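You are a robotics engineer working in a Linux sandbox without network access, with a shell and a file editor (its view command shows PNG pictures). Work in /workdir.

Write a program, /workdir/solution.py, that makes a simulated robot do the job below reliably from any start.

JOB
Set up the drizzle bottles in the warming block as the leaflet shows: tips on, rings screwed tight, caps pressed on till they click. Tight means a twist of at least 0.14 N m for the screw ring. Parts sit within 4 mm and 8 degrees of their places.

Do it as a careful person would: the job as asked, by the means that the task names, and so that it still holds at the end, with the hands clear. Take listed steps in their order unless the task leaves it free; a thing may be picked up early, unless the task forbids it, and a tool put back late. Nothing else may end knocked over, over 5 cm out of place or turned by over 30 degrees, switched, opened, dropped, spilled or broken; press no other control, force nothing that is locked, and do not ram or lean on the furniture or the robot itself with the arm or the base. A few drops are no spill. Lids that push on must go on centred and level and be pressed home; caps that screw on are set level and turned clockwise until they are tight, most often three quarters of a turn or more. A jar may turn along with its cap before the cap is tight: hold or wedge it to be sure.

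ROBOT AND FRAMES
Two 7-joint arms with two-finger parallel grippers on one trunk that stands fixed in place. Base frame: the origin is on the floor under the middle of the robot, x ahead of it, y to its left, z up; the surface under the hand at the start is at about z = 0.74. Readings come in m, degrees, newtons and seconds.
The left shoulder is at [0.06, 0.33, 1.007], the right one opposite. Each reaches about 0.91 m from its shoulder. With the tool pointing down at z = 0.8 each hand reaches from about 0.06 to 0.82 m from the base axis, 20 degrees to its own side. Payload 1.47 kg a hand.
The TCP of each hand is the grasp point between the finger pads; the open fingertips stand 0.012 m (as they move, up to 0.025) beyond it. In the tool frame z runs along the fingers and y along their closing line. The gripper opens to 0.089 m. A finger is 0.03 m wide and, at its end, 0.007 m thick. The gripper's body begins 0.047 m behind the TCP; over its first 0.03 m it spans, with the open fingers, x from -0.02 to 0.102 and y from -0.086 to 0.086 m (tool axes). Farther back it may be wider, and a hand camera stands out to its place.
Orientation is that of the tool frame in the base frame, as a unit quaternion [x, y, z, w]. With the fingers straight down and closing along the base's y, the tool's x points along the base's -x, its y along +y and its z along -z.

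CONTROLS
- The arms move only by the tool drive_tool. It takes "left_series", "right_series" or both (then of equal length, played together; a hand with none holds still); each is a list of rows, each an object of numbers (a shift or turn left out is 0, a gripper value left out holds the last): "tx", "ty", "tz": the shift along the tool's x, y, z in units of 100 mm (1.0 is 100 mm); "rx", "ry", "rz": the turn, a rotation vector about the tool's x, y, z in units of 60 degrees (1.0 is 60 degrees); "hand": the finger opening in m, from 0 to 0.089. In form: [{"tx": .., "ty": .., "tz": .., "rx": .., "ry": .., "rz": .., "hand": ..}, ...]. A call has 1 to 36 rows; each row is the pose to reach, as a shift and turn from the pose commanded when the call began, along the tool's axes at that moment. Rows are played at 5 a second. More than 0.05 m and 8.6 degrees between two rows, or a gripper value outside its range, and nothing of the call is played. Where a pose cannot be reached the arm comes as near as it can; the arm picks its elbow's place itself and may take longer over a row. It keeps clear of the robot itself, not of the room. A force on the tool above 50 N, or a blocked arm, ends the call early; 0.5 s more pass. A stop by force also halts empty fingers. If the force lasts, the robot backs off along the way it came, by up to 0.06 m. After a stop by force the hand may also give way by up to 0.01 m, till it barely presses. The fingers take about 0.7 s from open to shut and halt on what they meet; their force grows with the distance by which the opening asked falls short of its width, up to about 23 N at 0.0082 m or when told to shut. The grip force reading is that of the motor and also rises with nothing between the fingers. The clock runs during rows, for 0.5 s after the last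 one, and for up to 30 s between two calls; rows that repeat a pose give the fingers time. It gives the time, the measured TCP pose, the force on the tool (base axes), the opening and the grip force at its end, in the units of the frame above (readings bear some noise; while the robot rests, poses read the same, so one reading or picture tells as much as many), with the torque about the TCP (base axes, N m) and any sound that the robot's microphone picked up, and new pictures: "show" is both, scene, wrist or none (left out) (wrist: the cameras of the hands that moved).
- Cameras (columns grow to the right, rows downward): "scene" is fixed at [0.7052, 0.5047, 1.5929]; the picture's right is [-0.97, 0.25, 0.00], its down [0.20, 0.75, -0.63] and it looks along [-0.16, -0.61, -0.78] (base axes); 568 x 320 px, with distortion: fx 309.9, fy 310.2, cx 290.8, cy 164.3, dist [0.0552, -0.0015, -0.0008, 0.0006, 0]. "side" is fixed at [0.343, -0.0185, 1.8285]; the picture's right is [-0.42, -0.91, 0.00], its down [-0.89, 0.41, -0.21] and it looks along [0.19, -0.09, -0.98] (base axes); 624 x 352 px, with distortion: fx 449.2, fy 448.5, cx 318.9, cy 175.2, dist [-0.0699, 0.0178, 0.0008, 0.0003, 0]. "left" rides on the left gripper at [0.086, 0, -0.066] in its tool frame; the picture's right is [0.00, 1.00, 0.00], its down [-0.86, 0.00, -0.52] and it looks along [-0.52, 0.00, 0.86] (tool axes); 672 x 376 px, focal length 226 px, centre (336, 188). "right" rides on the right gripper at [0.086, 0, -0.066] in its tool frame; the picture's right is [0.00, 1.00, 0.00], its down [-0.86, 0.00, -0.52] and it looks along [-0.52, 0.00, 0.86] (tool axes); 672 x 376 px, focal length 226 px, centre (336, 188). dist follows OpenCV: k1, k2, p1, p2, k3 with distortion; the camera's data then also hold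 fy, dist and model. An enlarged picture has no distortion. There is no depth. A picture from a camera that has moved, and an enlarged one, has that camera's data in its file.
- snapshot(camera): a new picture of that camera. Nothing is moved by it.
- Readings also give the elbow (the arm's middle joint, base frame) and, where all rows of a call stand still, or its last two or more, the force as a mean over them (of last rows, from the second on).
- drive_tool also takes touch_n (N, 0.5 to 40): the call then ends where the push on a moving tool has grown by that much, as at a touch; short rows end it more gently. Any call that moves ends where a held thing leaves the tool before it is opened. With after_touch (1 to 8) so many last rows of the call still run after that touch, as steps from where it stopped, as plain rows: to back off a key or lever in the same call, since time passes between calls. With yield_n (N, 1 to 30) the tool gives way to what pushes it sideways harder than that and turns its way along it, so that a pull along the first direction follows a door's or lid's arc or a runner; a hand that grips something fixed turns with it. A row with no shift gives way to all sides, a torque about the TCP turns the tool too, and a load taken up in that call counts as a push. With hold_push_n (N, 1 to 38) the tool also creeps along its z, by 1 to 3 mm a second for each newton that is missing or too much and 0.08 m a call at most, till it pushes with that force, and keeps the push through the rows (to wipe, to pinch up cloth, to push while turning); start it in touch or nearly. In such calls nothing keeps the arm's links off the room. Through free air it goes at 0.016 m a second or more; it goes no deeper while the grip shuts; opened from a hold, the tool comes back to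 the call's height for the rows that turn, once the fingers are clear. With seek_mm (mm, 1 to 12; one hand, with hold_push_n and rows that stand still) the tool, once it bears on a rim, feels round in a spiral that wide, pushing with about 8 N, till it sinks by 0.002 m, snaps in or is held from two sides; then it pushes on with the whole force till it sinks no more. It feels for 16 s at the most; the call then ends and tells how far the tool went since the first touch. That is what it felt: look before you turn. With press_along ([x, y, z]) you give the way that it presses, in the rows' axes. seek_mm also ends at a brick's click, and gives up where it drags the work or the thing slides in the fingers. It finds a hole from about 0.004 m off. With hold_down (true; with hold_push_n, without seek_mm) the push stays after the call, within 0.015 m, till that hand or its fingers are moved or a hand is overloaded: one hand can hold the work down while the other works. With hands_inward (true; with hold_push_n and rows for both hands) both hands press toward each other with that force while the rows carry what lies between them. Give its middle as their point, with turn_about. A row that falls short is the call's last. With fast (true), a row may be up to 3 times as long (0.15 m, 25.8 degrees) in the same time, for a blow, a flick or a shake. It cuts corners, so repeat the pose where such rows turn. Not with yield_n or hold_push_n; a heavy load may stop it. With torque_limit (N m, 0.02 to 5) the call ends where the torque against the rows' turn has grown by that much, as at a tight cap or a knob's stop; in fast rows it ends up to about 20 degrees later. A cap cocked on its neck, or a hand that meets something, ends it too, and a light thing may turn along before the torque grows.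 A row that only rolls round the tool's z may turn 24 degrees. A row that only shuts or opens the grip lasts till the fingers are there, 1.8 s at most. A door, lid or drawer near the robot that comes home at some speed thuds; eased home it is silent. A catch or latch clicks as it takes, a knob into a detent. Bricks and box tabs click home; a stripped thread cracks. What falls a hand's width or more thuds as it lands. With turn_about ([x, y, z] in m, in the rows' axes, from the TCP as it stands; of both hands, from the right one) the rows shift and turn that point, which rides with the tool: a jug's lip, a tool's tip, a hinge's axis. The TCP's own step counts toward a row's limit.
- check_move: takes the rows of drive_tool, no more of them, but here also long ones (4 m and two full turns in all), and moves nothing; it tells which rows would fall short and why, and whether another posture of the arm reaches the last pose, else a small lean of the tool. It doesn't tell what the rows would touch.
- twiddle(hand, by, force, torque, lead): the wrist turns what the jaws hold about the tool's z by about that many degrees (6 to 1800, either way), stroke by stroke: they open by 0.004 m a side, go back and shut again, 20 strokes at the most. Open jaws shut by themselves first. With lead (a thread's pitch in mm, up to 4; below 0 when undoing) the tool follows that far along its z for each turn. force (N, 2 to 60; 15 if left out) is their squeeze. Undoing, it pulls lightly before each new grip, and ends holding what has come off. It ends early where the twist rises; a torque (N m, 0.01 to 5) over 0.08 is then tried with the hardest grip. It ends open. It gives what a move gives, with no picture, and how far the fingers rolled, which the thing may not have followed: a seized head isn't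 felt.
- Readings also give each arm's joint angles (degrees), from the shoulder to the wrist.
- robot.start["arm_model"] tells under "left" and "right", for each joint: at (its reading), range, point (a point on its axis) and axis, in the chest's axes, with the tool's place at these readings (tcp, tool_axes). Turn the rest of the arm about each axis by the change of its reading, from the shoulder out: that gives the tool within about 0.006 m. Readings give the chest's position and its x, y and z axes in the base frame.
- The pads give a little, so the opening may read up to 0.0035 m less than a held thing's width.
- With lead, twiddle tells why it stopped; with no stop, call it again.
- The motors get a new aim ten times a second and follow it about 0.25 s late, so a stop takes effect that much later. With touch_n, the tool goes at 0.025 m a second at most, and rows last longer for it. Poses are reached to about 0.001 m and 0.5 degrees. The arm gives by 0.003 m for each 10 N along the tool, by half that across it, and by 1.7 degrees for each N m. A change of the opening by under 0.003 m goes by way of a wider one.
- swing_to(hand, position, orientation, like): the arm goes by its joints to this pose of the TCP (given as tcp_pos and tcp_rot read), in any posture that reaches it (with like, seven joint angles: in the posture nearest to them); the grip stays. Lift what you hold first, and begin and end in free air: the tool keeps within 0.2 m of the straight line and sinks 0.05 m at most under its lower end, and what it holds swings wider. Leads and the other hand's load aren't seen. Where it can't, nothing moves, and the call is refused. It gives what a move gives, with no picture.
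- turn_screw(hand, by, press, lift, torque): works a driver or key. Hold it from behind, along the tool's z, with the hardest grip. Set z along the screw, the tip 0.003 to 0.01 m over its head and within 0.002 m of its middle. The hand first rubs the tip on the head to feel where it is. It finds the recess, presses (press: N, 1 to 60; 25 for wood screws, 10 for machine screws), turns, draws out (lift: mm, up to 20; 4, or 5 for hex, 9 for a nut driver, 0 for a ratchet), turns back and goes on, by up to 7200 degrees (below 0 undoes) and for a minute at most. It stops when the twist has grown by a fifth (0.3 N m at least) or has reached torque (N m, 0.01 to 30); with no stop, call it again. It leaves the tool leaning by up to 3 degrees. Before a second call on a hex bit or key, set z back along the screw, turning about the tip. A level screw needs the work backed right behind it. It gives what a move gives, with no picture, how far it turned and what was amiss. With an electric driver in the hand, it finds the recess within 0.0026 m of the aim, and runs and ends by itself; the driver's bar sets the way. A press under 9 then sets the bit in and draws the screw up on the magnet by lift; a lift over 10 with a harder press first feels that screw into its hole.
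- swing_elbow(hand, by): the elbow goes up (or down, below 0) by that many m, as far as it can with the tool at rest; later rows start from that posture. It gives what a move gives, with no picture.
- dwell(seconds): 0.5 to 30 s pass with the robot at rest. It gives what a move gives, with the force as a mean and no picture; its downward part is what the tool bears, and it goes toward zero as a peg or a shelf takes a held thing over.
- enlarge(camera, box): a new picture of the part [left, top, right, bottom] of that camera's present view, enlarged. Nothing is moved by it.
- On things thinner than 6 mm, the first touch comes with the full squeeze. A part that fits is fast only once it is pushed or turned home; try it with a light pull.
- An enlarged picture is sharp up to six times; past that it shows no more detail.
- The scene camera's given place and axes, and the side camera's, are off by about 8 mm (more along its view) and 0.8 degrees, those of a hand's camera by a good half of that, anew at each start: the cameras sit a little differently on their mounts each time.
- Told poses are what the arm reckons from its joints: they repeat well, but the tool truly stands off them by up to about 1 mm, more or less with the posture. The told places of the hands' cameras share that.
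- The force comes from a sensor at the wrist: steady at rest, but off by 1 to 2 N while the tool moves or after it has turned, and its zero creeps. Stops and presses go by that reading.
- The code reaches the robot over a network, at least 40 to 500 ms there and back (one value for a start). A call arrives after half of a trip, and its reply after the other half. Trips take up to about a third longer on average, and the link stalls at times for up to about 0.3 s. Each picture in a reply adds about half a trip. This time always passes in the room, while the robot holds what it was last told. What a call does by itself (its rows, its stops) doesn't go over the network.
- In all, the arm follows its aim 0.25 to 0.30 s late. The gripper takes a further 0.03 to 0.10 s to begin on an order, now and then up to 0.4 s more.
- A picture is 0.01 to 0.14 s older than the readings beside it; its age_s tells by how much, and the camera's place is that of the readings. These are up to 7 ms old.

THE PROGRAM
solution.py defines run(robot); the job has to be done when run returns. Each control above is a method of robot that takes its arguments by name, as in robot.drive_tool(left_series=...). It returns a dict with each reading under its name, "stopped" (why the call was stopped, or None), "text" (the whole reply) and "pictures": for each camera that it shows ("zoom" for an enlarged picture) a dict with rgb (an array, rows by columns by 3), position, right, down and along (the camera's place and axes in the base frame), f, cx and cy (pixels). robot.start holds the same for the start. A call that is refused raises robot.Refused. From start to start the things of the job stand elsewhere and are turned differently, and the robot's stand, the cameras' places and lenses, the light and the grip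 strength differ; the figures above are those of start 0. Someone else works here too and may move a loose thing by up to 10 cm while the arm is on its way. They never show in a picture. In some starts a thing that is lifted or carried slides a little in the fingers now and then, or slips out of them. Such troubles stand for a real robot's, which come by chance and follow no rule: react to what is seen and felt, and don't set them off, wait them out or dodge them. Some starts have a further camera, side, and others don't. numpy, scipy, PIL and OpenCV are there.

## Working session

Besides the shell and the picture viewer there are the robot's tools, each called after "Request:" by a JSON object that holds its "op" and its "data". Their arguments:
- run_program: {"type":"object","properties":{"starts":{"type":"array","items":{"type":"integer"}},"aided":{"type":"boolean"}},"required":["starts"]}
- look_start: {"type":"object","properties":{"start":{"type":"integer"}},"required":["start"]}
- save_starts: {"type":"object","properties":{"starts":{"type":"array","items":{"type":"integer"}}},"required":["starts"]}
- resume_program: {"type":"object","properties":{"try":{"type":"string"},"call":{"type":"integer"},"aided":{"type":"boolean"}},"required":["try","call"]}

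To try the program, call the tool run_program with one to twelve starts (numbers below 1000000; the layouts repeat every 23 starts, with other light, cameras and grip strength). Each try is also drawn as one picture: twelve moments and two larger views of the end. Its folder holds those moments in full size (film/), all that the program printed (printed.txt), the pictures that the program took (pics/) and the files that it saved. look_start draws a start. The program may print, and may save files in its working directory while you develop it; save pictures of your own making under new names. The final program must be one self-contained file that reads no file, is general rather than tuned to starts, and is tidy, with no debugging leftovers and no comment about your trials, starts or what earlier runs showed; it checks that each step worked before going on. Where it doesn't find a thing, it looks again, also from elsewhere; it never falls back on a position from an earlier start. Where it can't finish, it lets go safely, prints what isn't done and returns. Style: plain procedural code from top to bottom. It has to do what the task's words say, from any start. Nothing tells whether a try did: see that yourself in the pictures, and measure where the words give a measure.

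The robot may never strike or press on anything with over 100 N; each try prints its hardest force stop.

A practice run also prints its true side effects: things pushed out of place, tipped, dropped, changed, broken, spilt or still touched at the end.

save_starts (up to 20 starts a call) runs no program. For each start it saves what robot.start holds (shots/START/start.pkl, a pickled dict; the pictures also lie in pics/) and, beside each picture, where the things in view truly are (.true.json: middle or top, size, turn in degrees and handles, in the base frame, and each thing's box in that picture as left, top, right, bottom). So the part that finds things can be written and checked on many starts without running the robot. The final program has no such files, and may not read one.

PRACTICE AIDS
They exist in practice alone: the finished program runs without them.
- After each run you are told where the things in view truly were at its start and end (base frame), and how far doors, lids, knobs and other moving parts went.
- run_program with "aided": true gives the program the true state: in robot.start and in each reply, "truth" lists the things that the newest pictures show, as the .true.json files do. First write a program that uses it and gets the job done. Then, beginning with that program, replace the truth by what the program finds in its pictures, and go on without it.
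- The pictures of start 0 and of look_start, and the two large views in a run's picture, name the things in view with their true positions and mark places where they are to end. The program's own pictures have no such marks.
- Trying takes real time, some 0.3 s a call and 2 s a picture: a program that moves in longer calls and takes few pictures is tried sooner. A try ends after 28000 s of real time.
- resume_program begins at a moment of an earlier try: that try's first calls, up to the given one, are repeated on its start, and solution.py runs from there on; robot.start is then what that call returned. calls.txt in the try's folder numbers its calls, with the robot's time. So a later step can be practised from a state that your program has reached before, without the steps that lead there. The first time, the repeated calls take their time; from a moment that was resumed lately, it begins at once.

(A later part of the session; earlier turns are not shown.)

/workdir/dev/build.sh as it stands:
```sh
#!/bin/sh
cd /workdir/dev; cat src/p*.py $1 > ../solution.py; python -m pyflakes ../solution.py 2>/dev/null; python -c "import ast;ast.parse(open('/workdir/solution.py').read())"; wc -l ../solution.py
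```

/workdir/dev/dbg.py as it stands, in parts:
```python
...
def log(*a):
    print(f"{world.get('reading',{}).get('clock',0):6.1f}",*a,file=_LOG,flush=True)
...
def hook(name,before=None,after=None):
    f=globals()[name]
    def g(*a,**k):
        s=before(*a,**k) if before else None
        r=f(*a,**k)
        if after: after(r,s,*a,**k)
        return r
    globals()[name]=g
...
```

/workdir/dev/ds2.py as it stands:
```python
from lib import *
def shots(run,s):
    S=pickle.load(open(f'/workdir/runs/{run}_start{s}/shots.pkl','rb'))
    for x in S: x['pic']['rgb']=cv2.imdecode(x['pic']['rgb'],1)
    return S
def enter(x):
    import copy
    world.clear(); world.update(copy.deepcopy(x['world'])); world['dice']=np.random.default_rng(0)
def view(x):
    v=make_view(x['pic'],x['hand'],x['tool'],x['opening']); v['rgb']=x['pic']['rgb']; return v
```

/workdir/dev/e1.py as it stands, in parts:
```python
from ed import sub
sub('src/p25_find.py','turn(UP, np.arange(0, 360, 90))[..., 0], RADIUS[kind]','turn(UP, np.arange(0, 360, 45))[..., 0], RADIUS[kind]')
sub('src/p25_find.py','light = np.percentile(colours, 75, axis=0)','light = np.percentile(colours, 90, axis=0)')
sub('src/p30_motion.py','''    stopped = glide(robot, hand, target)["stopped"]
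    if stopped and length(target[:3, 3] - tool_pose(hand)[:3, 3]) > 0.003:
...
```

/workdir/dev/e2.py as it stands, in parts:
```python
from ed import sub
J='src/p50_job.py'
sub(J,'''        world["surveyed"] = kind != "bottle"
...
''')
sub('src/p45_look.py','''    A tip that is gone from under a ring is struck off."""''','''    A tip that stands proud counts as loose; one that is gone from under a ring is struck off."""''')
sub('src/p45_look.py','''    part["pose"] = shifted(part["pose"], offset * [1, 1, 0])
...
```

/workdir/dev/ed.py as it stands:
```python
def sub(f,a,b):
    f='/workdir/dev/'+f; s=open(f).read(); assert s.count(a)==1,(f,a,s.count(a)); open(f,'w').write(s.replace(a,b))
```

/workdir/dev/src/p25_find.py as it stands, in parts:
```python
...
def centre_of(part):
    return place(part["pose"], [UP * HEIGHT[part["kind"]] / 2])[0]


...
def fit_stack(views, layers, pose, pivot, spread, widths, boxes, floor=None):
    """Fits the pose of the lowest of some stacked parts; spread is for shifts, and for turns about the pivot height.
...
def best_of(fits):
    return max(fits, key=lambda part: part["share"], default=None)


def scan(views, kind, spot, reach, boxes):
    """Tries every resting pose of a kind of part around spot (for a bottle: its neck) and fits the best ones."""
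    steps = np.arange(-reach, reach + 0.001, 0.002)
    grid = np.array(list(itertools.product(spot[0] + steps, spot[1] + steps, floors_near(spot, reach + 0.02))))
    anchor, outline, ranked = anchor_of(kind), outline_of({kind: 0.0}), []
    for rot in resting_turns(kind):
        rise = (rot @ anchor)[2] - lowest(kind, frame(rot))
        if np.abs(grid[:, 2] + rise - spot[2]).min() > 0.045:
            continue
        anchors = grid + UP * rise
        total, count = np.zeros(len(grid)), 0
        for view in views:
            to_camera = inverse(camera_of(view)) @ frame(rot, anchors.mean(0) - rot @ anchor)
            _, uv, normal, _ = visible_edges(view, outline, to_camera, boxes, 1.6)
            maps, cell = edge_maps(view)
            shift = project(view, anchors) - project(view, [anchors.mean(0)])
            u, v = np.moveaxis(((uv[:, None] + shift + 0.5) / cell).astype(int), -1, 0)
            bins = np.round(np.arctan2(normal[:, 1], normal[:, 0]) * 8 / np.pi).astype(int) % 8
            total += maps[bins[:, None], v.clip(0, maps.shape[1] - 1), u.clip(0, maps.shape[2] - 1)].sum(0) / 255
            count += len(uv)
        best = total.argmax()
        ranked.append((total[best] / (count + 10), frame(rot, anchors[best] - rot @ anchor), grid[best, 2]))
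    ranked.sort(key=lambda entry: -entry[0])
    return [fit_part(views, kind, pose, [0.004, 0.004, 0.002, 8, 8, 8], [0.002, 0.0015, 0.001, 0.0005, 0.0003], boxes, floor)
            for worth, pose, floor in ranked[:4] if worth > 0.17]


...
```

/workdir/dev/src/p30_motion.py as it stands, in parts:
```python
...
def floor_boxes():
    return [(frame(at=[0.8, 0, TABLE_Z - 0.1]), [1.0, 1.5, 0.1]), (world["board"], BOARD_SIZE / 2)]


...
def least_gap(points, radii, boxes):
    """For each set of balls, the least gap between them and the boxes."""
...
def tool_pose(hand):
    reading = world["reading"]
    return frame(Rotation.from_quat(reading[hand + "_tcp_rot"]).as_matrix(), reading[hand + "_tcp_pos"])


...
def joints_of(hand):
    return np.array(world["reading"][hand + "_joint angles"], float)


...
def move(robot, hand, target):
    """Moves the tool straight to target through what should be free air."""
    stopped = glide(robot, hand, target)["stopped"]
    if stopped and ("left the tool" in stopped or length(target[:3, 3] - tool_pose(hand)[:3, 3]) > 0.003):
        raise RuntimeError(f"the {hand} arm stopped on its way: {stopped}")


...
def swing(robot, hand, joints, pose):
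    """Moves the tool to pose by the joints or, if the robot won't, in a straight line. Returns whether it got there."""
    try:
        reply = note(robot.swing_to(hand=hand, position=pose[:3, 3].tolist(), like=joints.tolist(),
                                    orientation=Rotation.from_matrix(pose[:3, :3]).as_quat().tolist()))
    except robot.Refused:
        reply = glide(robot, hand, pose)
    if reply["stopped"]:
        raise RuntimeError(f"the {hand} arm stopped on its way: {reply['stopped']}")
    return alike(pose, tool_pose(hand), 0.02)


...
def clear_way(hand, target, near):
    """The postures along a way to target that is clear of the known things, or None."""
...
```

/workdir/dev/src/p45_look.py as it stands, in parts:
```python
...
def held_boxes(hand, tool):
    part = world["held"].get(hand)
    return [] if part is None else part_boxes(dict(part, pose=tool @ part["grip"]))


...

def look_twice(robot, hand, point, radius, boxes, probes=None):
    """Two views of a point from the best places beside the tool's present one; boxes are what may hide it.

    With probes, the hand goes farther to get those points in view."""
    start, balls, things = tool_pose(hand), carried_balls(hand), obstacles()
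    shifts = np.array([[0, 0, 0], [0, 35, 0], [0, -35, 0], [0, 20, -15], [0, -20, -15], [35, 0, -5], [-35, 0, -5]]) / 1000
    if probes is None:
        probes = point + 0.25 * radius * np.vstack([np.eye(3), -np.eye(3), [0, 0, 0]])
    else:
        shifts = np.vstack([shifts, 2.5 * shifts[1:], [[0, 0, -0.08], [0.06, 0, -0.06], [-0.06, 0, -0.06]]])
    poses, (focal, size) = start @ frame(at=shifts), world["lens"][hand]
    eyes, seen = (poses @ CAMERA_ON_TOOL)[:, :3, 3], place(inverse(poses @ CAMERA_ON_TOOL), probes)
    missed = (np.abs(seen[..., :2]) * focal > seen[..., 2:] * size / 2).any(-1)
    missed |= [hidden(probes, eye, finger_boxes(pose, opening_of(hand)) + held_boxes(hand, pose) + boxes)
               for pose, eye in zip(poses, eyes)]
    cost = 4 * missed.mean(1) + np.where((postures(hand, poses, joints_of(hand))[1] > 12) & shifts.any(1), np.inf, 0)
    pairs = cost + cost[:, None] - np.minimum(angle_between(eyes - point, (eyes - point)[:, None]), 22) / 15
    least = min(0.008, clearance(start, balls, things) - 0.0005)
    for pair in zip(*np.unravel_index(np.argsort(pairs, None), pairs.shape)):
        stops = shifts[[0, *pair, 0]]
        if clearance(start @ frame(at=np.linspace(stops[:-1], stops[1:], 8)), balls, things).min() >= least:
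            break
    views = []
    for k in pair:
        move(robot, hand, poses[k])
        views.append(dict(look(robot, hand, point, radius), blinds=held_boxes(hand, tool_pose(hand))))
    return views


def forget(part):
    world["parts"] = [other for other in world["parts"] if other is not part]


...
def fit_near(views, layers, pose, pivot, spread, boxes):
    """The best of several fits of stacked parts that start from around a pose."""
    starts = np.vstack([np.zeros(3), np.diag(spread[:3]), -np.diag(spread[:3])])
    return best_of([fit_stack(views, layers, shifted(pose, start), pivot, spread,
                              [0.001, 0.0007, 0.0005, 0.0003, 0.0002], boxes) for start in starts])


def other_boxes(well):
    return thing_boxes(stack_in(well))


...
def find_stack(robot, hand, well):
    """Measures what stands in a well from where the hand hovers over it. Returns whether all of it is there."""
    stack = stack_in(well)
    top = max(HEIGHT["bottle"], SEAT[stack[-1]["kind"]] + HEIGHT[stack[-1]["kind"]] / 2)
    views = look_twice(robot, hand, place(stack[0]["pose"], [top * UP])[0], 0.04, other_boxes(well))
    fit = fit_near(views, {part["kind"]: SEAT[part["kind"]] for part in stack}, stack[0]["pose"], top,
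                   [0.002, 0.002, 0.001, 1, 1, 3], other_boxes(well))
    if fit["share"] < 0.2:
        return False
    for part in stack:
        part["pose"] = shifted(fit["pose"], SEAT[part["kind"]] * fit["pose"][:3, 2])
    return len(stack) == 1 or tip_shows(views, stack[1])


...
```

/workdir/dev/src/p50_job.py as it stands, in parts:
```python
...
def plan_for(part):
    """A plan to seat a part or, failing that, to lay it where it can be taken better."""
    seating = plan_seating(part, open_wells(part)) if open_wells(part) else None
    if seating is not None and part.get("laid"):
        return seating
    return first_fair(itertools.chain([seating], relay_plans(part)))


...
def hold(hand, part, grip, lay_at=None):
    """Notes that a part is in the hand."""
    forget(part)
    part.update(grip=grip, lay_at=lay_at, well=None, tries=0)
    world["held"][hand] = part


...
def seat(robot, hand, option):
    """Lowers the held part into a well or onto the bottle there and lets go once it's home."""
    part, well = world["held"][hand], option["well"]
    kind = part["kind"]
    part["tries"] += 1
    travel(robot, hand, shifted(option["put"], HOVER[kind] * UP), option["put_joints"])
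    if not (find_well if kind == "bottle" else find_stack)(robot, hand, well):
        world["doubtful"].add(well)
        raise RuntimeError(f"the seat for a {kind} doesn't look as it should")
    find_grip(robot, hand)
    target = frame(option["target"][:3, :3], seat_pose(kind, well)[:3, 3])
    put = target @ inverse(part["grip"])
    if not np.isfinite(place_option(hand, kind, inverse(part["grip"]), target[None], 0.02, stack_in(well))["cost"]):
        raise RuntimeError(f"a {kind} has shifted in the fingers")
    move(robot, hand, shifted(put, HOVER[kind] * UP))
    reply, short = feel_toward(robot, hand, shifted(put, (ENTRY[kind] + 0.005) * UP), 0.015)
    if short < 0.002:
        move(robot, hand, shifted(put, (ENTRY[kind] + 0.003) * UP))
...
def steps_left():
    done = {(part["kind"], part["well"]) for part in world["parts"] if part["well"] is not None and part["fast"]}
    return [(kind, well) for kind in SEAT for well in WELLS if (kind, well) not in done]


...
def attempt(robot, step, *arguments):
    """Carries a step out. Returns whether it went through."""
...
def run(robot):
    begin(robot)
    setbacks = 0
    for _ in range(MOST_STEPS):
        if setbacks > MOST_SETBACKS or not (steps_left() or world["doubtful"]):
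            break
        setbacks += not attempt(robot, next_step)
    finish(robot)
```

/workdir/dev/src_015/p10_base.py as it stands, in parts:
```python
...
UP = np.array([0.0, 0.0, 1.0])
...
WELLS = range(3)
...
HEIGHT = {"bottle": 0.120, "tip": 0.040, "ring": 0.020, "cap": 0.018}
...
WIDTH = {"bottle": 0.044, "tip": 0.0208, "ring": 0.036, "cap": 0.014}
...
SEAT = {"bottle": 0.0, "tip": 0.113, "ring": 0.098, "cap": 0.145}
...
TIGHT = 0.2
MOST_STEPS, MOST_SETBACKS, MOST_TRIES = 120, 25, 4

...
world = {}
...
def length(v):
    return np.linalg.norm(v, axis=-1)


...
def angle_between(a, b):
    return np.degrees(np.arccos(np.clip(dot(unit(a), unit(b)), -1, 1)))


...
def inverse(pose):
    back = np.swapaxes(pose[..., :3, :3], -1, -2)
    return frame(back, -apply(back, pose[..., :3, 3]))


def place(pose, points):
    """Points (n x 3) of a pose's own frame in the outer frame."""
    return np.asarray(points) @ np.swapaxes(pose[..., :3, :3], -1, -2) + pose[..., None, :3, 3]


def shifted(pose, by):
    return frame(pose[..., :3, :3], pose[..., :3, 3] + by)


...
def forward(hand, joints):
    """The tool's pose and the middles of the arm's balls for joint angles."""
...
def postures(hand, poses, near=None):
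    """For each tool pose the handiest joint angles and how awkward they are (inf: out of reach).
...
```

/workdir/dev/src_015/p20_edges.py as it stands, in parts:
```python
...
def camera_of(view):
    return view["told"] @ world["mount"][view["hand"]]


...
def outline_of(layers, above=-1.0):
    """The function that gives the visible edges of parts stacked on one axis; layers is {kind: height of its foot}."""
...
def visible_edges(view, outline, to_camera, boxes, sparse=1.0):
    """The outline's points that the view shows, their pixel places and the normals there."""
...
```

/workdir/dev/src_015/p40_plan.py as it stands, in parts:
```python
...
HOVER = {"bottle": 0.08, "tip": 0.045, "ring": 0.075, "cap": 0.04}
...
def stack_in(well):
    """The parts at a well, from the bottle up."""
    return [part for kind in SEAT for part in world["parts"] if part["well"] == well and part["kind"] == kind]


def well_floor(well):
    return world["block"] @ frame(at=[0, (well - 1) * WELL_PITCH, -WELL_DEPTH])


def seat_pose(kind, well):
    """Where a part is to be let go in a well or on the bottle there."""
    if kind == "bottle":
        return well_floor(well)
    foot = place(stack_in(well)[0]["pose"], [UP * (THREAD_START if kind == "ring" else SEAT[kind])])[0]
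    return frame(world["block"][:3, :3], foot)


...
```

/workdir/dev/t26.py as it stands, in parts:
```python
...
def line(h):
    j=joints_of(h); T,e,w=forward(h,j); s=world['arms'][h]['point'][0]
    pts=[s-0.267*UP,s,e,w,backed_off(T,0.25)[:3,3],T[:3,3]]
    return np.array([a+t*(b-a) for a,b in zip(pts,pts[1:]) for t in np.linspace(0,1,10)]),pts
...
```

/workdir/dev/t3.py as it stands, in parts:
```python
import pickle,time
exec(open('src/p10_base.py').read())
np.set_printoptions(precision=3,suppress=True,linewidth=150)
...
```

```bash
cd /workdir/dev; export OMP_NUM_THREADS=1 OPENBLAS_NUM_THREADS=1; cat > t42.py <<'E'
from ds2 import *
run_,s=sys.argv[1].split(':'); S=shots(run_,int(s)); i=int(sys.argv[2])
enter(S[i]); tp=tool_pose(S[i]['hand'])[:3,3]
part=min((p for p in world['parts'] if p['well'] is None),key=lambda p:length(centre_of(p)-tp-0.1*tool_pose(S[i]['hand'])[:3,2]))
plan=plan_for(part); h=plan['hand']; print(part['kind'],h,plan['well'],plan['pick'][:3,3])
up=shifted(plan['pick'],0.05*UP); j=postures(h,up[None],plan['pick_joints'])[0][0]
r=world['reading']; r[h+'_tcp_pos']=up[:3,3]; r[h+'_tcp_rot']=Rotation.from_matrix(up[:3,:3]).as_quat(); r[h+'_joint angles']=j; r[h+'_opening']=WIDTH[part['kind']]
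hold(h,part,inverse(plan['tool']))
W=clear_way(h,shifted(plan['put'],HOVER[part['kind']]*UP),plan['put_joints'])
for a,b in zip(W,W[1:]):
    print('leg',np.round(b-a)); print(forward(h,a+np.linspace(0,1,6)[:,None]*(b-a))[0][:,:3,3].round(3)*1000)
E
python t42.py 016:60 61
cat > t43.py <<'E'
from ds2 import *
run_,s=sys.argv[1].split(':'); S=shots(run_,int(s)); ims=[]
for i in map(int,sys.argv[3:]):
    enter(S[i+1]); V=[dict(view(y),blinds=held_boxes(y['hand'],y['tool'])) for y in S[i:i+2]]
    st=stack_in(int(sys.argv[2])); row=[]
    for v in V:
        im=v['rgb'][...,::-1].copy()
        pts,uv,n,sh=visible_edges(v,outline_of({'tip':0.0},above=0.015),inverse(camera_of(v))@st[1]['pose'],other_boxes(st[1]['well']))
        for p in uv: cv2.circle(im,tuple(np.round(p).astype(int)),1,(0,255,0),-1)
        print(i,len(pts),sh); row.append(im)
    ims.append(np.hstack(row))
cv2.imwrite('m1.png',np.vstack(ims))
E
python t43.py 016:46 2 90 96 108
```

```text
ring left 1 [0.5  0.04 0.77]
leg [ -7. -20.  12.  -5.  21.  23. -25.]
[[505.  36. 824.]
 [512.  33. 858.]
 [516.  32. 892.]
 [516.  32. 925.]
 [512.  34. 958.]
 [505.  36. 990.]]
leg [ -30.   26.   11.  -41.   35.   34. -180.]
[[505.  36. 990.]
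 [539.  60. 992.]
 [565.  83. 990.]
 [585. 102. 986.]
 [602. 117. 981.]
 [615. 131. 977.]]
90 9 0.10975609756097561
90 8 0.1
96 26 0.3880597014925373
96 26 0.37681159420289856
108 34 0.4358974358974359
108 22 0.2857142857142857
```

View /workdir/dev/m1.png

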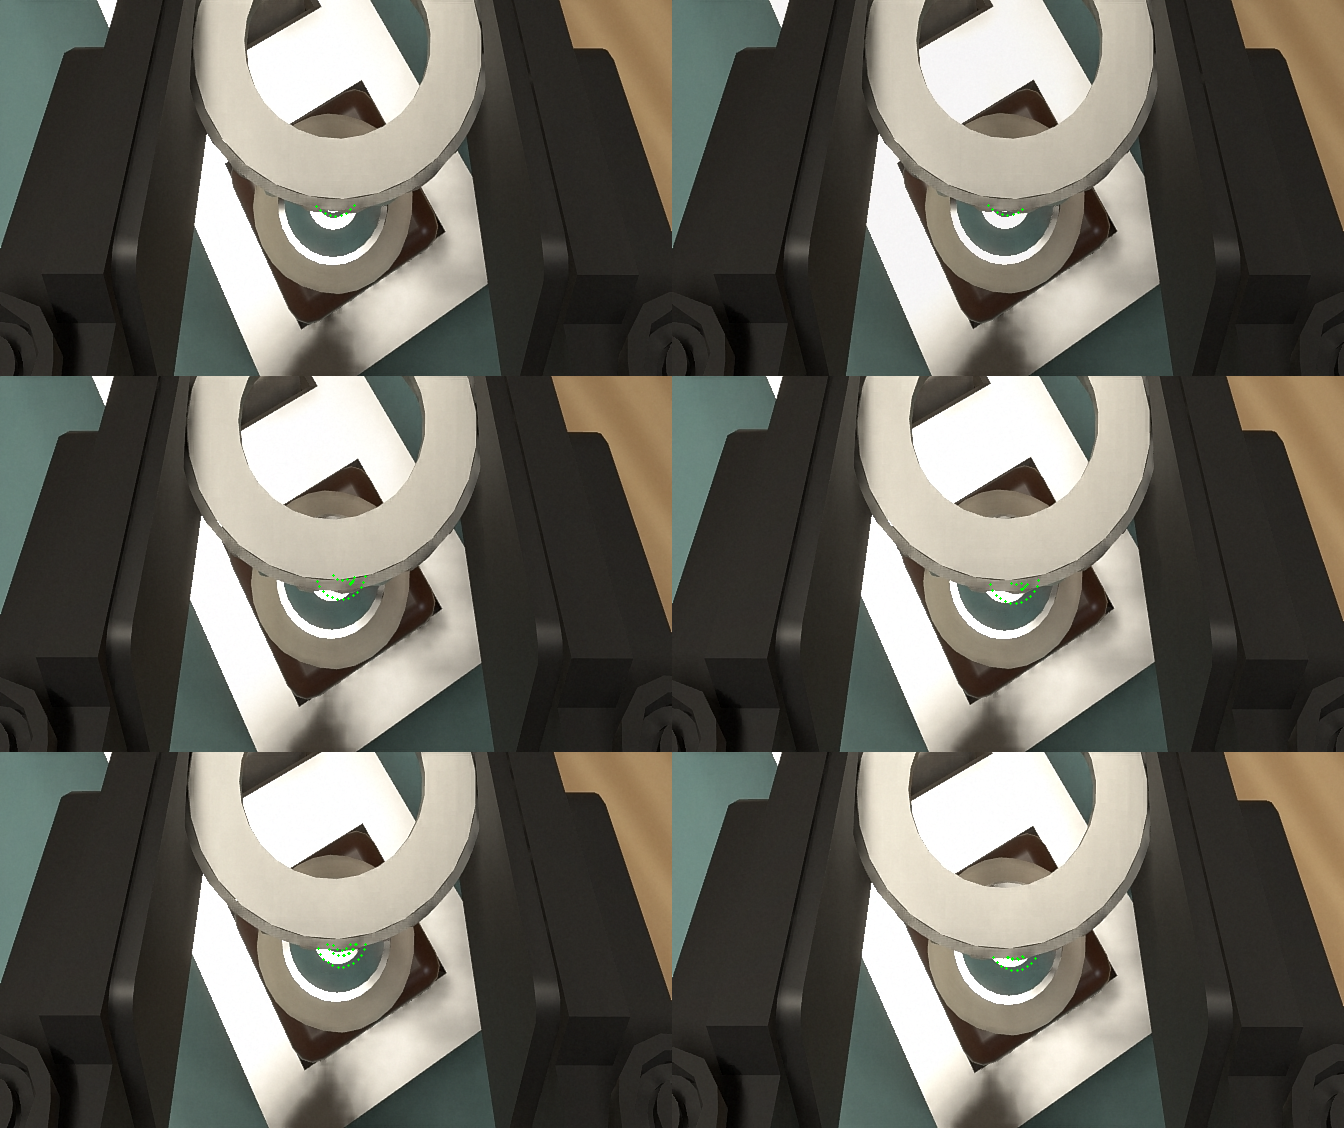

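```bash
cd /workdir/runs; grep -n "survey\|    cap\|TAKE cap\|TAKE tip\|SETBACK\|REVIEW" 016_start51/log.txt | cut -c1-140; echo; grep -h "inspect #" 016_start*/log.txt | awk '{print $4}' | sort -n | head -40 | tr '\n' ' '; echo; for f in 016*/log.txt; do awk '/SEAT/{k=$3} /TIGHTEN/{k="ring"} /inspect/{if($5!="None")print k,$4,$5}' $f; done | sort -k1,1 -k2,2n | awk '{c[$1]++; if(c[$1]<=4)print}'; grep -h "LEANT\|ODD\|REFUSED\|NO WAY\|ROLL\|PINCH\|TAKE OFF" 016*/log.txt | cut -c1-200 | head -20; grep -h END 016*/log.txt
```

```text
1:  83.1 survey ['pink', 'white', 'dark'] block [615.   32.  807.2] cpu62
8:  83.1     cap  0.79 [ 760. -225.  760.] t0 
9:  83.1     cap  0.62 [535. -78. 760.] t0 
10:  83.1     cap  0.53 [ 492. -220.  748.] t180 
43: 271.8 TAKE tip  [726. -86. 771.] t0 right w0 c2.0 pick10 b10
52: 320.5 TAKE tip  [ 492. -179.  759.] t0 right w1 c1.4 pick0 b0
55: 344.1 SETBACK a tip wasn't grasped
56: 388.0 survey ['pink', 'white', 'dark'] block [615.5  31.8 806.9] cpu31
60: 388.0     cap  0.80 [ 760. -225.  760.] t0 
61: 388.0     cap  0.74 [534. -78. 752.] t0 
62: 388.0     cap  0.51 [ 492. -221.  750.] t0 
65: 388.0 TAKE tip  [ 587. -200.  770.] t0 right w1 c1.2 pick0 b0
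74: 467.8 TAKE tip  [ 486. -103.  760.] t0 left w2 c0.6 pick0 b0
130:1100.3 TAKE cap  [ 760. -225.  760.] t0 right w0 c1.8 pick10 b10
140:1146.8 TAKE cap  [ 492. -221.  750.] t0 right w1 c1.1 pick0 b0
148:1190.0 TAKE cap  [461. 100. 747.] t90 left w2 c3.9 pick0 b-90
158:1247.3 SETBACK no cap is at hand
159:1294.4 survey ['pink', 'white', 'dark'] block [615.5  31.8 806.9] cpu7
160:1294.4     cap  0.66 [535. -77. 758.] t0 
161:1294.4 TAKE cap  [535. -77. 758.] t0 left w1 c3.1 pick20 b-20

0.06 0.06 0.06 0.06 0.06 0.06 0.06 0.06 0.06 0.07 0.07 0.07 0.07 0.07 0.07 0.07 0.07 0.07 0.07 0.07 0.22 0.24 0.25 0.26 0.27 0.27 0.30 0.31 0.32 0.32 0.33 0.33 0.33 0.33 0.33 0.34 0.34 0.34 0.34 0.34 
bottle 0.34 -0.0
bottle 0.35 -1.3
bottle 0.35 0.2
bottle 0.36 -0.1
cap 0.36 -0.3
cap 0.43 -0.3
cap 0.45 -0.0
cap 0.48 -0.3
ring 0.22 0.9
ring 0.24 0.2
ring 0.25 -0.2
ring 0.26 0.2
tip 0.34 -0.3
tip 0.41 0.3
tip 0.44 0.1
tip 0.49 0.5
1213.4    REFUSED swing_to it found no way there; nothing moved
1175.2    REFUSED swing_to it found no way there; nothing moved
1179.9    REFUSED swing_to it found no way there; nothing moved
 289.9 TAKE tip  [539. 115. 749.] t107 left wNone c5.3 pick15 b92 PINCH
 308.4    plan left wNone c4.0 pick15 b92 PINCH
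 358.4 TAKE tip  [ 719. -103.  761.] t107 right wNone c6.3 pick15 b119 PINCH
 408.1    plan right wNone c4.9 pick15 b122 PINCH
1270.1 TAKE ring  [634. 237. 827.] t79 left wNone c4.0 pick15 b86 PINCH
1434.5 TAKE ring  [634. 237. 827.] t90 left wNone c4.1 pick15 b97 PINCH
2270.1 TAKE ring  [632. 238. 827.] t90 left wNone c4.4 pick15 b98 PINCH
 202.3    REFUSED swing_to it found no way there; nothing moved
 205.7    REFUSED swing_to it found no way there; nothing moved
 209.2    REFUSED swing_to it found no way there; nothing moved
1533.1 END [] cpu192 MB 358
1246.0 END [] cpu118 MB 341
1530.8 END [] cpu181 MB 354
1353.5 END [] cpu171 MB 357
1423.5 END [] cpu139 MB 356
1448.3 END [] cpu164 MB 341
2959.7 END [('ring', 2), ('cap', 0), ('cap', 1), ('cap', 2)] cpu626 MB 458
1362.2 END [] cpu129 MB 340
1375.5 END [] cpu127 MB 350
1397.7 END [] cpu209 MB 338
```

```bash
cd /workdir/runs; grep -l "PINCH" 016*/log.txt; sed -n '/ 289.9 TAKE/,/ 49[0-9].[0-9] survey/p' 016_start54/log.txt | cut -c1-140 | head -5; grep -h -A22 " 289.9 TAKE" 016*/log.txt | cut -c1-140; grep -B4 -A3 REFUSED 016*/log.txt | cut -c1-150
```

```text
016_start54/log.txt
016_start57/log.txt
016_start60/log.txt
 289.9 TAKE tip  [539. 115. 749.] t107 left wNone c5.3 pick15 b92 PINCH
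 304.1    close #39 0.49 moved[-0.4  0.  -0.7]  
 308.4    plan left wNone c4.0 pick15 b92 PINCH
 318.0    held [('left', 0.0243)]
 318.0 LAY tip 107
 289.9 TAKE tip  [539. 115. 749.] t107 left wNone c5.3 pick15 b92 PINCH
 304.1    close #39 0.49 moved[-0.4  0.  -0.7]  
 308.4    plan left wNone c4.0 pick15 b92 PINCH
 318.0    held [('left', 0.0243)]
 318.0 LAY tip 107
 326.0    feel short 2.8 F[0.0, 0.4, -0.2] open 0.0243 touch
 329.2 TAKE tip  [520.  19. 748.] t107 right w2 c7.9 pick7 b100
 346.8    close #41 0.57 moved[ 0.3 -3.  -2.2]  
 354.4    close #43 0.59 moved[-0.4  0.2  0.1]  
 357.8    plan right w2 c7.6 pick7 b100
 367.3    held [('right', 0.0207)]
 367.3 SEAT tip right 0 c1.9
 376.3    seat #45 True moved[-2.3  0.  -0.5] 0.46 
 376.3    grip #47 0.55 moved[-1.7  0.3 -2.7] turned1.8 prior  fit 
 385.6    feel short 4.5 F[-0.3, 0.0, 0.1] open 0.0207 touch
 393.1    inspect #48 0.65 -0.3 moved[-0.  -0.1] 
 393.1 TAKE tip  [ 519. -151.  758.] t0 left w2 c1.6 pick0 b0
 414.6    close #50 0.66 moved[ 1.3 -0.5  1.5]  
 418.1    plan left w2 c-0.2 pick0 b0
 429.7 SETBACK a tip wasn't grasped
 491.8 survey ['pink', 'white', 'dark'] block [664.4  80.4 807.8] cpu25
 491.8     ring  0.64 [ 713. -214.  760.] t0 
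 491.8     ring  0.54 [ 577. -163.  762.] t11 
--
 289.9 TAKE tip  [ 669. -106.  772.] t0 right w0 c0.1 pick0 b0
 307.1    close #39 0.63 moved[ 0.5  0.3 -1.6]  
 309.9    plan right w0 c-0.9 pick0 b0
 318.3    held [('right', 0.0182)]
 318.3 SEAT tip right 0 c0.0
 318.3    STOPPED swing_to stopped (right hand): the held thing left the tool; the commanded pose is now the measured one
 319.4 SETBACK the right arm stopped on its way: stopped (right hand): the held thing left the tool; the commanded pose is now the measured 
 358.4 survey ['pink', 'white', 'dark'] block [565.6 -20.6 807.1] cpu27
 358.4     ring  0.60 [ 726. -345.  760.] t0 
 358.4     ring  0.60 [420.  87. 750.] t11 
 358.4     ring  0.53 [ 454. -273.  756.] t90 
 358.4     cap  0.65 [ 426. -191.  746.] t90 
 358.4     cap  0.60 [422. -34. 750.] t0 
 358.4     cap  0.53 [ 725. -398.  748.] t0 
 358.4     tip  0.42 [ 721. -155.  773.] t0 
 358.4     tip  0.36 [ 719. -103.  761.] t107 
 358.4     tip  0.34 [754. -80. 772.] t0 
 358.4 TAKE tip  [ 719. -103.  761.] t107 right wNone c6.3 pick15 b119 PINCH
 404.6    close #51 0.49 moved[ 0.2 -1.1 -2.1]  
 408.1    plan right wNone c4.9 pick15 b122 PINCH
 416.9    held [('right', 0.0205)]
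 416.9 LAY tip 107
 426.3    feel short 3.1 F[0.1, 0.1, 0.4] open 0.0205 touch
016_start48/log.txt-1195.8    close #107 0.87 moved[ 1.   0.4 -2.5]  
016_start48/log.txt-1198.8    plan right w2 c1.3 pick20 b-20
016_start48/log.txt-1207.9    held [('right', 0.014)]
016_start48/log.txt-1207.9 SEAT cap right 2 c0.1
016_start48/log.txt:1213.4    REFUSED swing_to it found no way there; nothing moved
016_start48/log.txt-1224.2    seat #109 True moved[ 0.5  1.2 -0.3] 0.49 
016_start48/log.txt-1224.2    grip #111 0.69 moved[ 1.4 -0.3  1. ] turned0.5 prior  fit 
016_start48/log.txt-1230.5    heard snap
--
016_start51/log.txt-1157.5    close #112 0.81 moved[-0.2  0.2 -1.1]  
016_start51/log.txt-1163.2    plan right wNone c4.2 pick0 b180
016_start51/log.txt-1171.7    held [('right', 0.0139)]
016_start51/log.txt-1171.7 LAY cap 125
016_start51/log.txt:1175.2    REFUSED swing_to it found no way there; nothing moved
016_start51/log.txt:1179.9    REFUSED swing_to it found no way there; nothing moved
016_start51/log.txt-1187.3    feel short 5.3 F[0.0, -0.2, 0.7] open 0.0139 touch
016_start51/log.txt-1190.0 TAKE cap  [461. 100. 747.] t90 left w2 c3.9 pick0 b-90
016_start51/log.txt-1209.8    close #114 0.80 moved[-9.6 -5.6 -1.2]  
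--
016_start61/log.txt- 185.4    close #20 0.62 moved[ 1.1  1.3 -2.8] white 
016_start61/log.txt- 189.0    plan right w1 c2.2 pick60 b-30
016_start61/log.txt- 199.0    held [('right', 0.044)]
016_start61/log.txt- 199.0 SEAT bottle right 1 c0.6
016_start61/log.txt: 202.3    REFUSED swing_to it found no way there; nothing moved
016_start61/log.txt: 205.7    REFUSED swing_to it found no way there; nothing moved
016_start61/log.txt: 209.2    REFUSED swing_to it found no way there; nothing moved
016_start61/log.txt- 215.6    seat #22 True moved[0.5 0.9 0.3] 0.62 [564.8 -19.3 807.1]
016_start61/log.txt- 215.6    grip #24 0.48 moved[ 0.8  0.3 -0.3] turned1.0 prior  fit 
016_start61/log.txt- 228.1    feel short 6.3 F[0.6, 0.1, 0.6] open 0.044 touch
```

```bash
cd /workdir/dev; cp -r src src_016; cat > e3.py <<'E'
from ed import sub
J='src/p50_job.py'; L='src/p45_look.py'
sub('src/p25_find.py','''        total, count = np.zeros(len(grid)), 0
        for view in views:
            to_camera''','''        total, count = np.where(least_gap(anchors[:, None], 0.0035, floor_boxes()) < 0, -np.inf, 0.0), 0
        for view in views:
            to_camera''')
sub(L,'''    cost = 4 * missed.mean(1) + np.where((postures(hand, poses, joints_of(hand))[1] > 12) & shifts.any(1), np.inf, 0)
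''','''    awkward = (postures(hand, poses, joints_of(hand))[1] > 12) & shifts.any(1)
    cost = np.where(awkward, np.inf, 4 * missed.mean(1) + 2 * length(shifts))
''')
sub(L,'''        probes = point + 0.25 * radius * np.vstack([np.eye(3), -np.eye(3), [0, 0, 0]])
''','''        probes = around(point, 0.25 * radius)
''')
sub(L,'''def look_twice(''','''def around(point, reach):
    """A point and its six neighbours."""
    return point + reach * np.vstack([np.zeros(3), np.eye(3), -np.eye(3)])


def look_twice(''')
sub(L,'''    starts = np.vstack([np.zeros(3), np.diag(spread[:3]), -np.diag(spread[:3])])
    return best_of([fit_stack(views, layers, shifted(pose, start), pivot, spread,
                              [0.001, 0.0007, 0.0005, 0.0003, 0.0002], boxes) for start in starts])
''','''    return best_of([fit_stack(views, layers, shifted(pose, start), pivot, spread,
                              [0.001, 0.0007, 0.0005, 0.0003, 0.0002], boxes) for start in around(0.0, spread[:3])])
''')
sub(L,'''    views = look_twice(robot, hand, place(stack[0]["pose"], [top * UP])[0], 0.04, other_boxes(well))
''','''    point = place(stack[0]["pose"], [top * UP])[0]
    views = look_twice(robot, hand, point, 0.04, other_boxes(well), around(point, [0.01, 0.01, 0.018]))
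''')
sub(J,'''        world["doubtful"].add(well)
        raise RuntimeError(f"the seat for''','''        world["doubtful"].add(well)
        world["failed"].append((hand, option["put"]))
        raise RuntimeError(f"the seat for''')
sub('src/p30_motion.py','''    """Moves the tool to pose by the joints or, if the robot won't, in a straight line. Returns whether it got there."""
''','''    """Moves the tool to pose by the joints or, if the robot won't, in straight pieces. Returns whether it got there."""
''')
sub('src/p30_motion.py','''    except robot.Refused:
        reply = glide''','''    except robot.Refused:
        for via in forward(hand, np.linspace(joints_of(hand), joints, 4)[1:-1])[0]:
            move(robot, hand, via)
        reply = glide''')
sub(J,'''    setbacks = 0
    for _ in range(MOST_STEPS):
        if setbacks > MOST_SETBACKS or not (steps_left() or world["doubtful"]):
            break
        setbacks += not attempt(robot, next_step)
''','''    fewest_left, setbacks = len(steps_left()), 0
    for _ in range(MOST_STEPS):
        setbacks += not attempt(robot, next_step)
        if len(steps_left()) < fewest_left and not world["doubtful"]:
            fewest_left, setbacks = len(steps_left()), 0
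        if fewest_left == 0 or setbacks > MOST_SETBACKS:
            break
''')
sub('src/p10_base.py','MOST_STEPS, MOST_SETBACKS, MOST_TRIES = 120, 25, 4','MOST_STEPS, MOST_SETBACKS, MOST_TRIES = 150, 9, 4')
E
python e3.py; ./build.sh dbg.py; export OMP_NUM_THREADS=1 OPENBLAS_NUM_THREADS=1
cat > t44.py <<'E'
from ds2 import *
import lib
G=lib.__dict__
# which shifts would find_stack choose now
for a in sys.argv[1:]:
    run_,s=a.split(':'); S=shots(run_,int(s)); out=[]
    for i,x in enumerate(S[:-2]):
        if x['tag']==S[i+1]['tag']=='find_stack':
            enter(x); h=x['hand']; part=world['held'][h]; c=(x['tool']@part['grip'])[:3,3]
            w=min(WELLS,key=lambda w:length((well_floor(w)[:3,3]-c)[:2]))
            start=shifted(x['tool'],seat_pose(part['kind'],w)[:3,3]+HOVER[part['kind']]*UP-c)
            old=[(inverse(start)@y['tool'])[:3,3]*1000 for y in S[i:i+2]]
            r=world['reading']; r[h+'_tcp_pos']=start[:3,3]; new=[]
            G['move']=lambda robot,hand,p:new.append((inverse(start)@p)[:3,3]*1000); G['look']=lambda *a:{}
            st=stack_in(w); top=max(HEIGHT["bottle"], SEAT[st[-1]["kind"]] + HEIGHT[st[-1]["kind"]] / 2); point=place(st[0]['pose'],[top*UP])[0]
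            look_twice(None,h,point,0.04,other_boxes(w),around(point,[0.01,0.01,0.018]))
            print(a,i,part['kind'],round(angle_between(start[:3,2],-UP)),np.round(old).astype(int).tolist(),np.round(new).astype(int).tolist())
E
python t44.py 016:46 016:57 016:54
```

```text
1978 ../solution.py
016:46 41 tip 0 [[0, -35, 1], [0, 35, -1]] [[0, 35, 0], [0, -35, 0]]
016:46 48 tip 0 [[0, -35, 0], [1, 36, 0]] [[0, 35, 0], [0, -35, 0]]
016:46 55 tip 10 [[0, -35, 1], [-1, 35, -1]] [[0, 35, 0], [0, -35, 0]]
016:46 90 ring 60 [[35, 0, -5], [35, 0, -5]] [[0, 87, 0], [-60, 0, -60]]
016:46 96 ring 60 [[34, 0, -5], [37, -1, -5]] [[0, 87, 0], [-60, 0, -60]]
016:46 102 ring 60 [[36, 0, -5], [35, 0, -5]] [[0, 88, 0], [-60, 0, -60]]
016:46 108 ring 60 [[35, -1, -4], [36, -2, -5]] [[0, 87, 0], [-60, 0, -60]]
016:46 121 ring 0 [[1, -35, 0], [-2, 35, 0]] [[0, 35, 0], [0, -35, 0]]
016:46 132 ring 0 [[0, -35, 0], [-1, 35, 0]] [[0, 35, 0], [0, -35, 0]]
016:46 143 cap 0 [[0, -34, 0], [0, 34, 0]] [[0, 35, 0], [0, -35, 0]]
016:46 162 cap 0 [[0, -35, 0], [0, 36, 1]] [[0, 35, 0], [0, -35, 0]]
016:46 169 cap 0 [[0, -35, 0], [1, 35, -1]] [[0, 35, 0], [0, -35, 0]]
016:57 55 tip 100 [[35, 0, -5], [35, 0, -5]] [[35, 0, -5], [35, 0, -5]]
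016:57 62 tip 0 [[0, -35, 0], [1, 35, 0]] [[0, 35, 0], [0, -35, 0]]
016:57 69 tip 20 [[0, 36, 0], [-35, 0, -5]] [[0, 87, 0], [-35, 0, -5]]
016:57 76 ring 80 [[0, -35, 0], [1, 34, -1]] [[0, 35, 0], [0, -20, -15]]
016:57 87 ring 0 [[0, -35, 0], [0, 36, 1]] [[0, 35, 0], [0, -35, 0]]
016:57 114 ring 61 [[35, 0, -5], [36, 0, -6]] [[0, 88, 0], [-60, 0, -60]]
016:57 125 cap 90 [[0, -35, 0], [-1, 35, -1]] [[0, 0, 0], [0, -35, 0]]
016:57 132 cap 0 [[0, -35, 0], [-1, 35, 0]] [[0, 35, 0], [0, -35, 0]]
016:57 139 cap 0 [[0, -35, 0], [0, 36, 0]] [[0, 0, 0], [0, 87, 0]]
016:54 45 tip 100 [[0, 0, 0], [35, 1, -5]] [[0, 0, 0], [88, 0, -12]]
016:54 64 tip 0 [[0, -34, 0], [1, 35, 0]] [[0, 35, 0], [0, -35, 0]]
016:54 71 tip 0 [[0, -35, 0], [0, 36, 0]] [[0, 35, 0], [0, -35, 0]]
016:54 78 ring 30 [[-35, 0, -5], [0, -20, -16]] [[0, 88, 0], [-35, 0, -5]]
016:54 89 ring 20 [[0, 20, -15], [-1, -21, -14]] [[0, 20, -15], [0, -88, 0]]
016:54 100 ring 20 [[0, 20, -15], [0, -20, -15]] [[0, 20, -15], [0, -88, 0]]
016:54 111 cap 90 [[0, 0, 0], [34, 0, -5]] [[-60, 0, -60], [87, 0, -12]]
016:54 118 cap 0 [[0, -35, 0], [0, 34, 1]] [[0, 35, 0], [0, -35, 0]]
016:54 125 cap 20 [[0, -34, 0], [-35, -1, -5]] [[0, 0, 0], [0, 88, 0]]
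```

```bash
cd /workdir/dev; cat dbg.py > dbg_inj.py; cat >> dbg_inj.py <<'E'
# ---- injected false beliefs
CNT={}
def nth(k): CNT[k]=CNT.get(k,0)+1; return CNT[k]
_seat=seat
def seat(robot,hand,o):
    part=world['held'][hand]; k=part['kind']; n=CNT.get(k,0)+1
    global press_cap
    pc=press_cap
    if k=='cap' and n==2: press_cap=lambda *a:True
    try: _seat(robot,hand,o)
    finally: press_cap=pc
    nth(k)
    if (k,n) in(('tip',1),('cap',1),('cap',2)): part['fast']=False; log('INJECT loose',k)
    if (k,n) in(('bottle',3),('cap',3)): forget(part); log('INJECT forget',k)
_tighten=tighten
def tighten(robot,ring):
    _tighten(robot,ring); n=nth('tight')
    if n==1: forget(stack_in(ring['well'])[1]); ring['fast']=world['surveyed']=False; log('INJECT no tip')
    if n==4: forget(ring); log('INJECT forget ring')
hook('press_home',lambda robot,p:log('PRESS HOME',p['well']))
hook('suppose_seated',lambda *a:log('SUPPOSE',a))
E
./build.sh dbg_inj.py
```

```text
1999 ../solution.py
```

Request:
{"op": "run_program", "data": {"starts": [2,68], "aided": true}}

```text
start 2: the program ran to its end; ended at 2074 s after 917 calls; force stops 0; side effects: none; picture: runs/017_start2/film.png
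truly, at the start (base frame, m): drizzle bottle middle [0.708, -0.026, 0.812], turned -7.0 degrees; piping tip middle [0.652, 0.235, 0.772], turned -49.0 degrees; drizzle bottle middle [0.614, 0.324, 0.812], turned 48.0 degrees; piping tip middle [0.434, -0.043, 0.748], turned 82.0 degrees; drizzle bottle middle [0.529, 0.388, 0.812], turned 50.0 degrees; piping tip middle [0.454, -0.247, 0.76], turned 6.0 degrees; screw ring middle [0.686, -0.275, 0.762], turned -57.0 degrees; tip cap middle [0.488, 0.16, 0.761], turned -94.0 degrees; screw ring middle [0.517, -0.148, 0.762], turned 60.0 degrees; tip cap middle [0.751, -0.253, 0.761], turned -129.0 degrees; screw ring middle [0.454, -0.181, 0.75], turned 83.0 degrees; tip cap middle [0.571, -0.228, 0.761], turned 132.0 degrees; warming block middle [0.565, 0.08, 0.78], turned -90.0 degrees; drizzle set parts board middle [0.625, 0.08, 0.746], turned -90.0 degrees
truly, at the end (base frame, m): drizzle bottle middle [0.566, 0.155, 0.826], turned 0.0 degrees; piping tip middle [0.565, 0.08, 0.899], turned -71.0 degrees; drizzle bottle middle [0.565, 0.08, 0.826], turned -180.0 degrees; piping tip middle [0.566, 0.155, 0.899], turned -120.0 degrees; drizzle bottle middle [0.565, 0.004, 0.826], turned -90.0 degrees; piping tip middle [0.565, 0.004, 0.899], turned -30.0 degrees; screw ring middle [0.566, 0.155, 0.874], turned 163.0 degrees; tip cap middle [0.566, 0.155, 0.92], turned 88.0 degrees; screw ring middle [0.565, 0.004, 0.874], turned 133.0 degrees; tip cap middle [0.565, 0.08, 0.92], turned -91.0 degrees; screw ring middle [0.565, 0.08, 0.874], turned 38.0 degrees; tip cap middle [0.565, 0.004, 0.92], turned -100.0 degrees
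Setback: the left arm stopped on its way: stopped (left hand): the held thing left the tool; the commanded pose is now the measured one
Setback: no bottle is at hand
Setback: the right arm stopped on its way: stopped (right hand): the held thing left the tool; the commanded pose is now the measured one
Setback: no tip is at hand
Setback: no ring is at hand
Setback: the right arm stopped on its way: stopped (right hand): the held thing left the tool; the commanded pose is now the measured one
Setback: no cap is at hand
All three bottles are set up.

start 68: the program ran to its end; ended at 1842 s after 781 calls; force stops 0; side effects: none; picture: runs/017_start68/film.png
truly, at the start (base frame, m): drizzle bottle middle [0.721, -0.134, 0.812], turned -55.0 degrees; piping tip middle [0.63, 0.081, 0.772], turned -60.0 degrees; drizzle bottle middle [0.425, 0.247, 0.762], turned -103.0 degrees; piping tip middle [0.58, -0.4, 0.772], turned -79.0 degrees; drizzle bottle middle [0.699, 0.288, 0.812], turned 116.0 degrees; piping tip middle [0.49, -0.177, 0.76], turned 11.0 degrees; screw ring middle [0.774, -0.26, 0.762], turned -125.0 degrees; tip cap middle [0.753, -0.028, 0.761], turned -47.0 degrees; screw ring middle [0.76, -0.409, 0.762], turned 163.0 degrees; tip cap middle [0.727, -0.333, 0.761], turned 42.0 degrees; screw ring middle [0.513, -0.114, 0.757], turned 41.0 degrees; tip cap middle [0.488, -0.044, 0.749], turned -51.0 degrees; warming block middle [0.615, -0.07, 0.78], turned -90.0 degrees; drizzle set parts board middle [0.675, -0.07, 0.746], turned -90.0 degrees
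truly, at the end (base frame, m): drizzle bottle middle [0.616, 0.006, 0.826], turned 0.0 degrees; piping tip middle [0.616, 0.005, 0.899], turned -56.0 degrees; drizzle bottle middle [0.615, -0.07, 0.826], turned 91.0 degrees; piping tip middle [0.616, -0.146, 0.899], turned 120.0 degrees; drizzle bottle middle [0.615, -0.146, 0.826], turned 90.0 degrees; piping tip middle [0.616, -0.07, 0.899], turned -118.0 degrees; screw ring middle [0.615, -0.07, 0.874], turned 86.0 degrees; tip cap middle [0.616, -0.07, 0.92], turned -68.0 degrees; screw ring middle [0.615, -0.146, 0.874], turned 118.0 degrees; tip cap middle [0.616, -0.146, 0.92], turned 176.0 degrees; screw ring middle [0.616, 0.006, 0.874], turned -19.0 degrees; tip cap middle [0.616, 0.005, 0.92], turned -68.0 degrees
Setback: a bottle wasn't grasped
Setback: a bottle isn't where it was seen
Setback: no bottle is at hand
Setback: no tip is at hand
Setback: no ring is at hand
Setback: no cap is at hand
All three bottles are set up.
```

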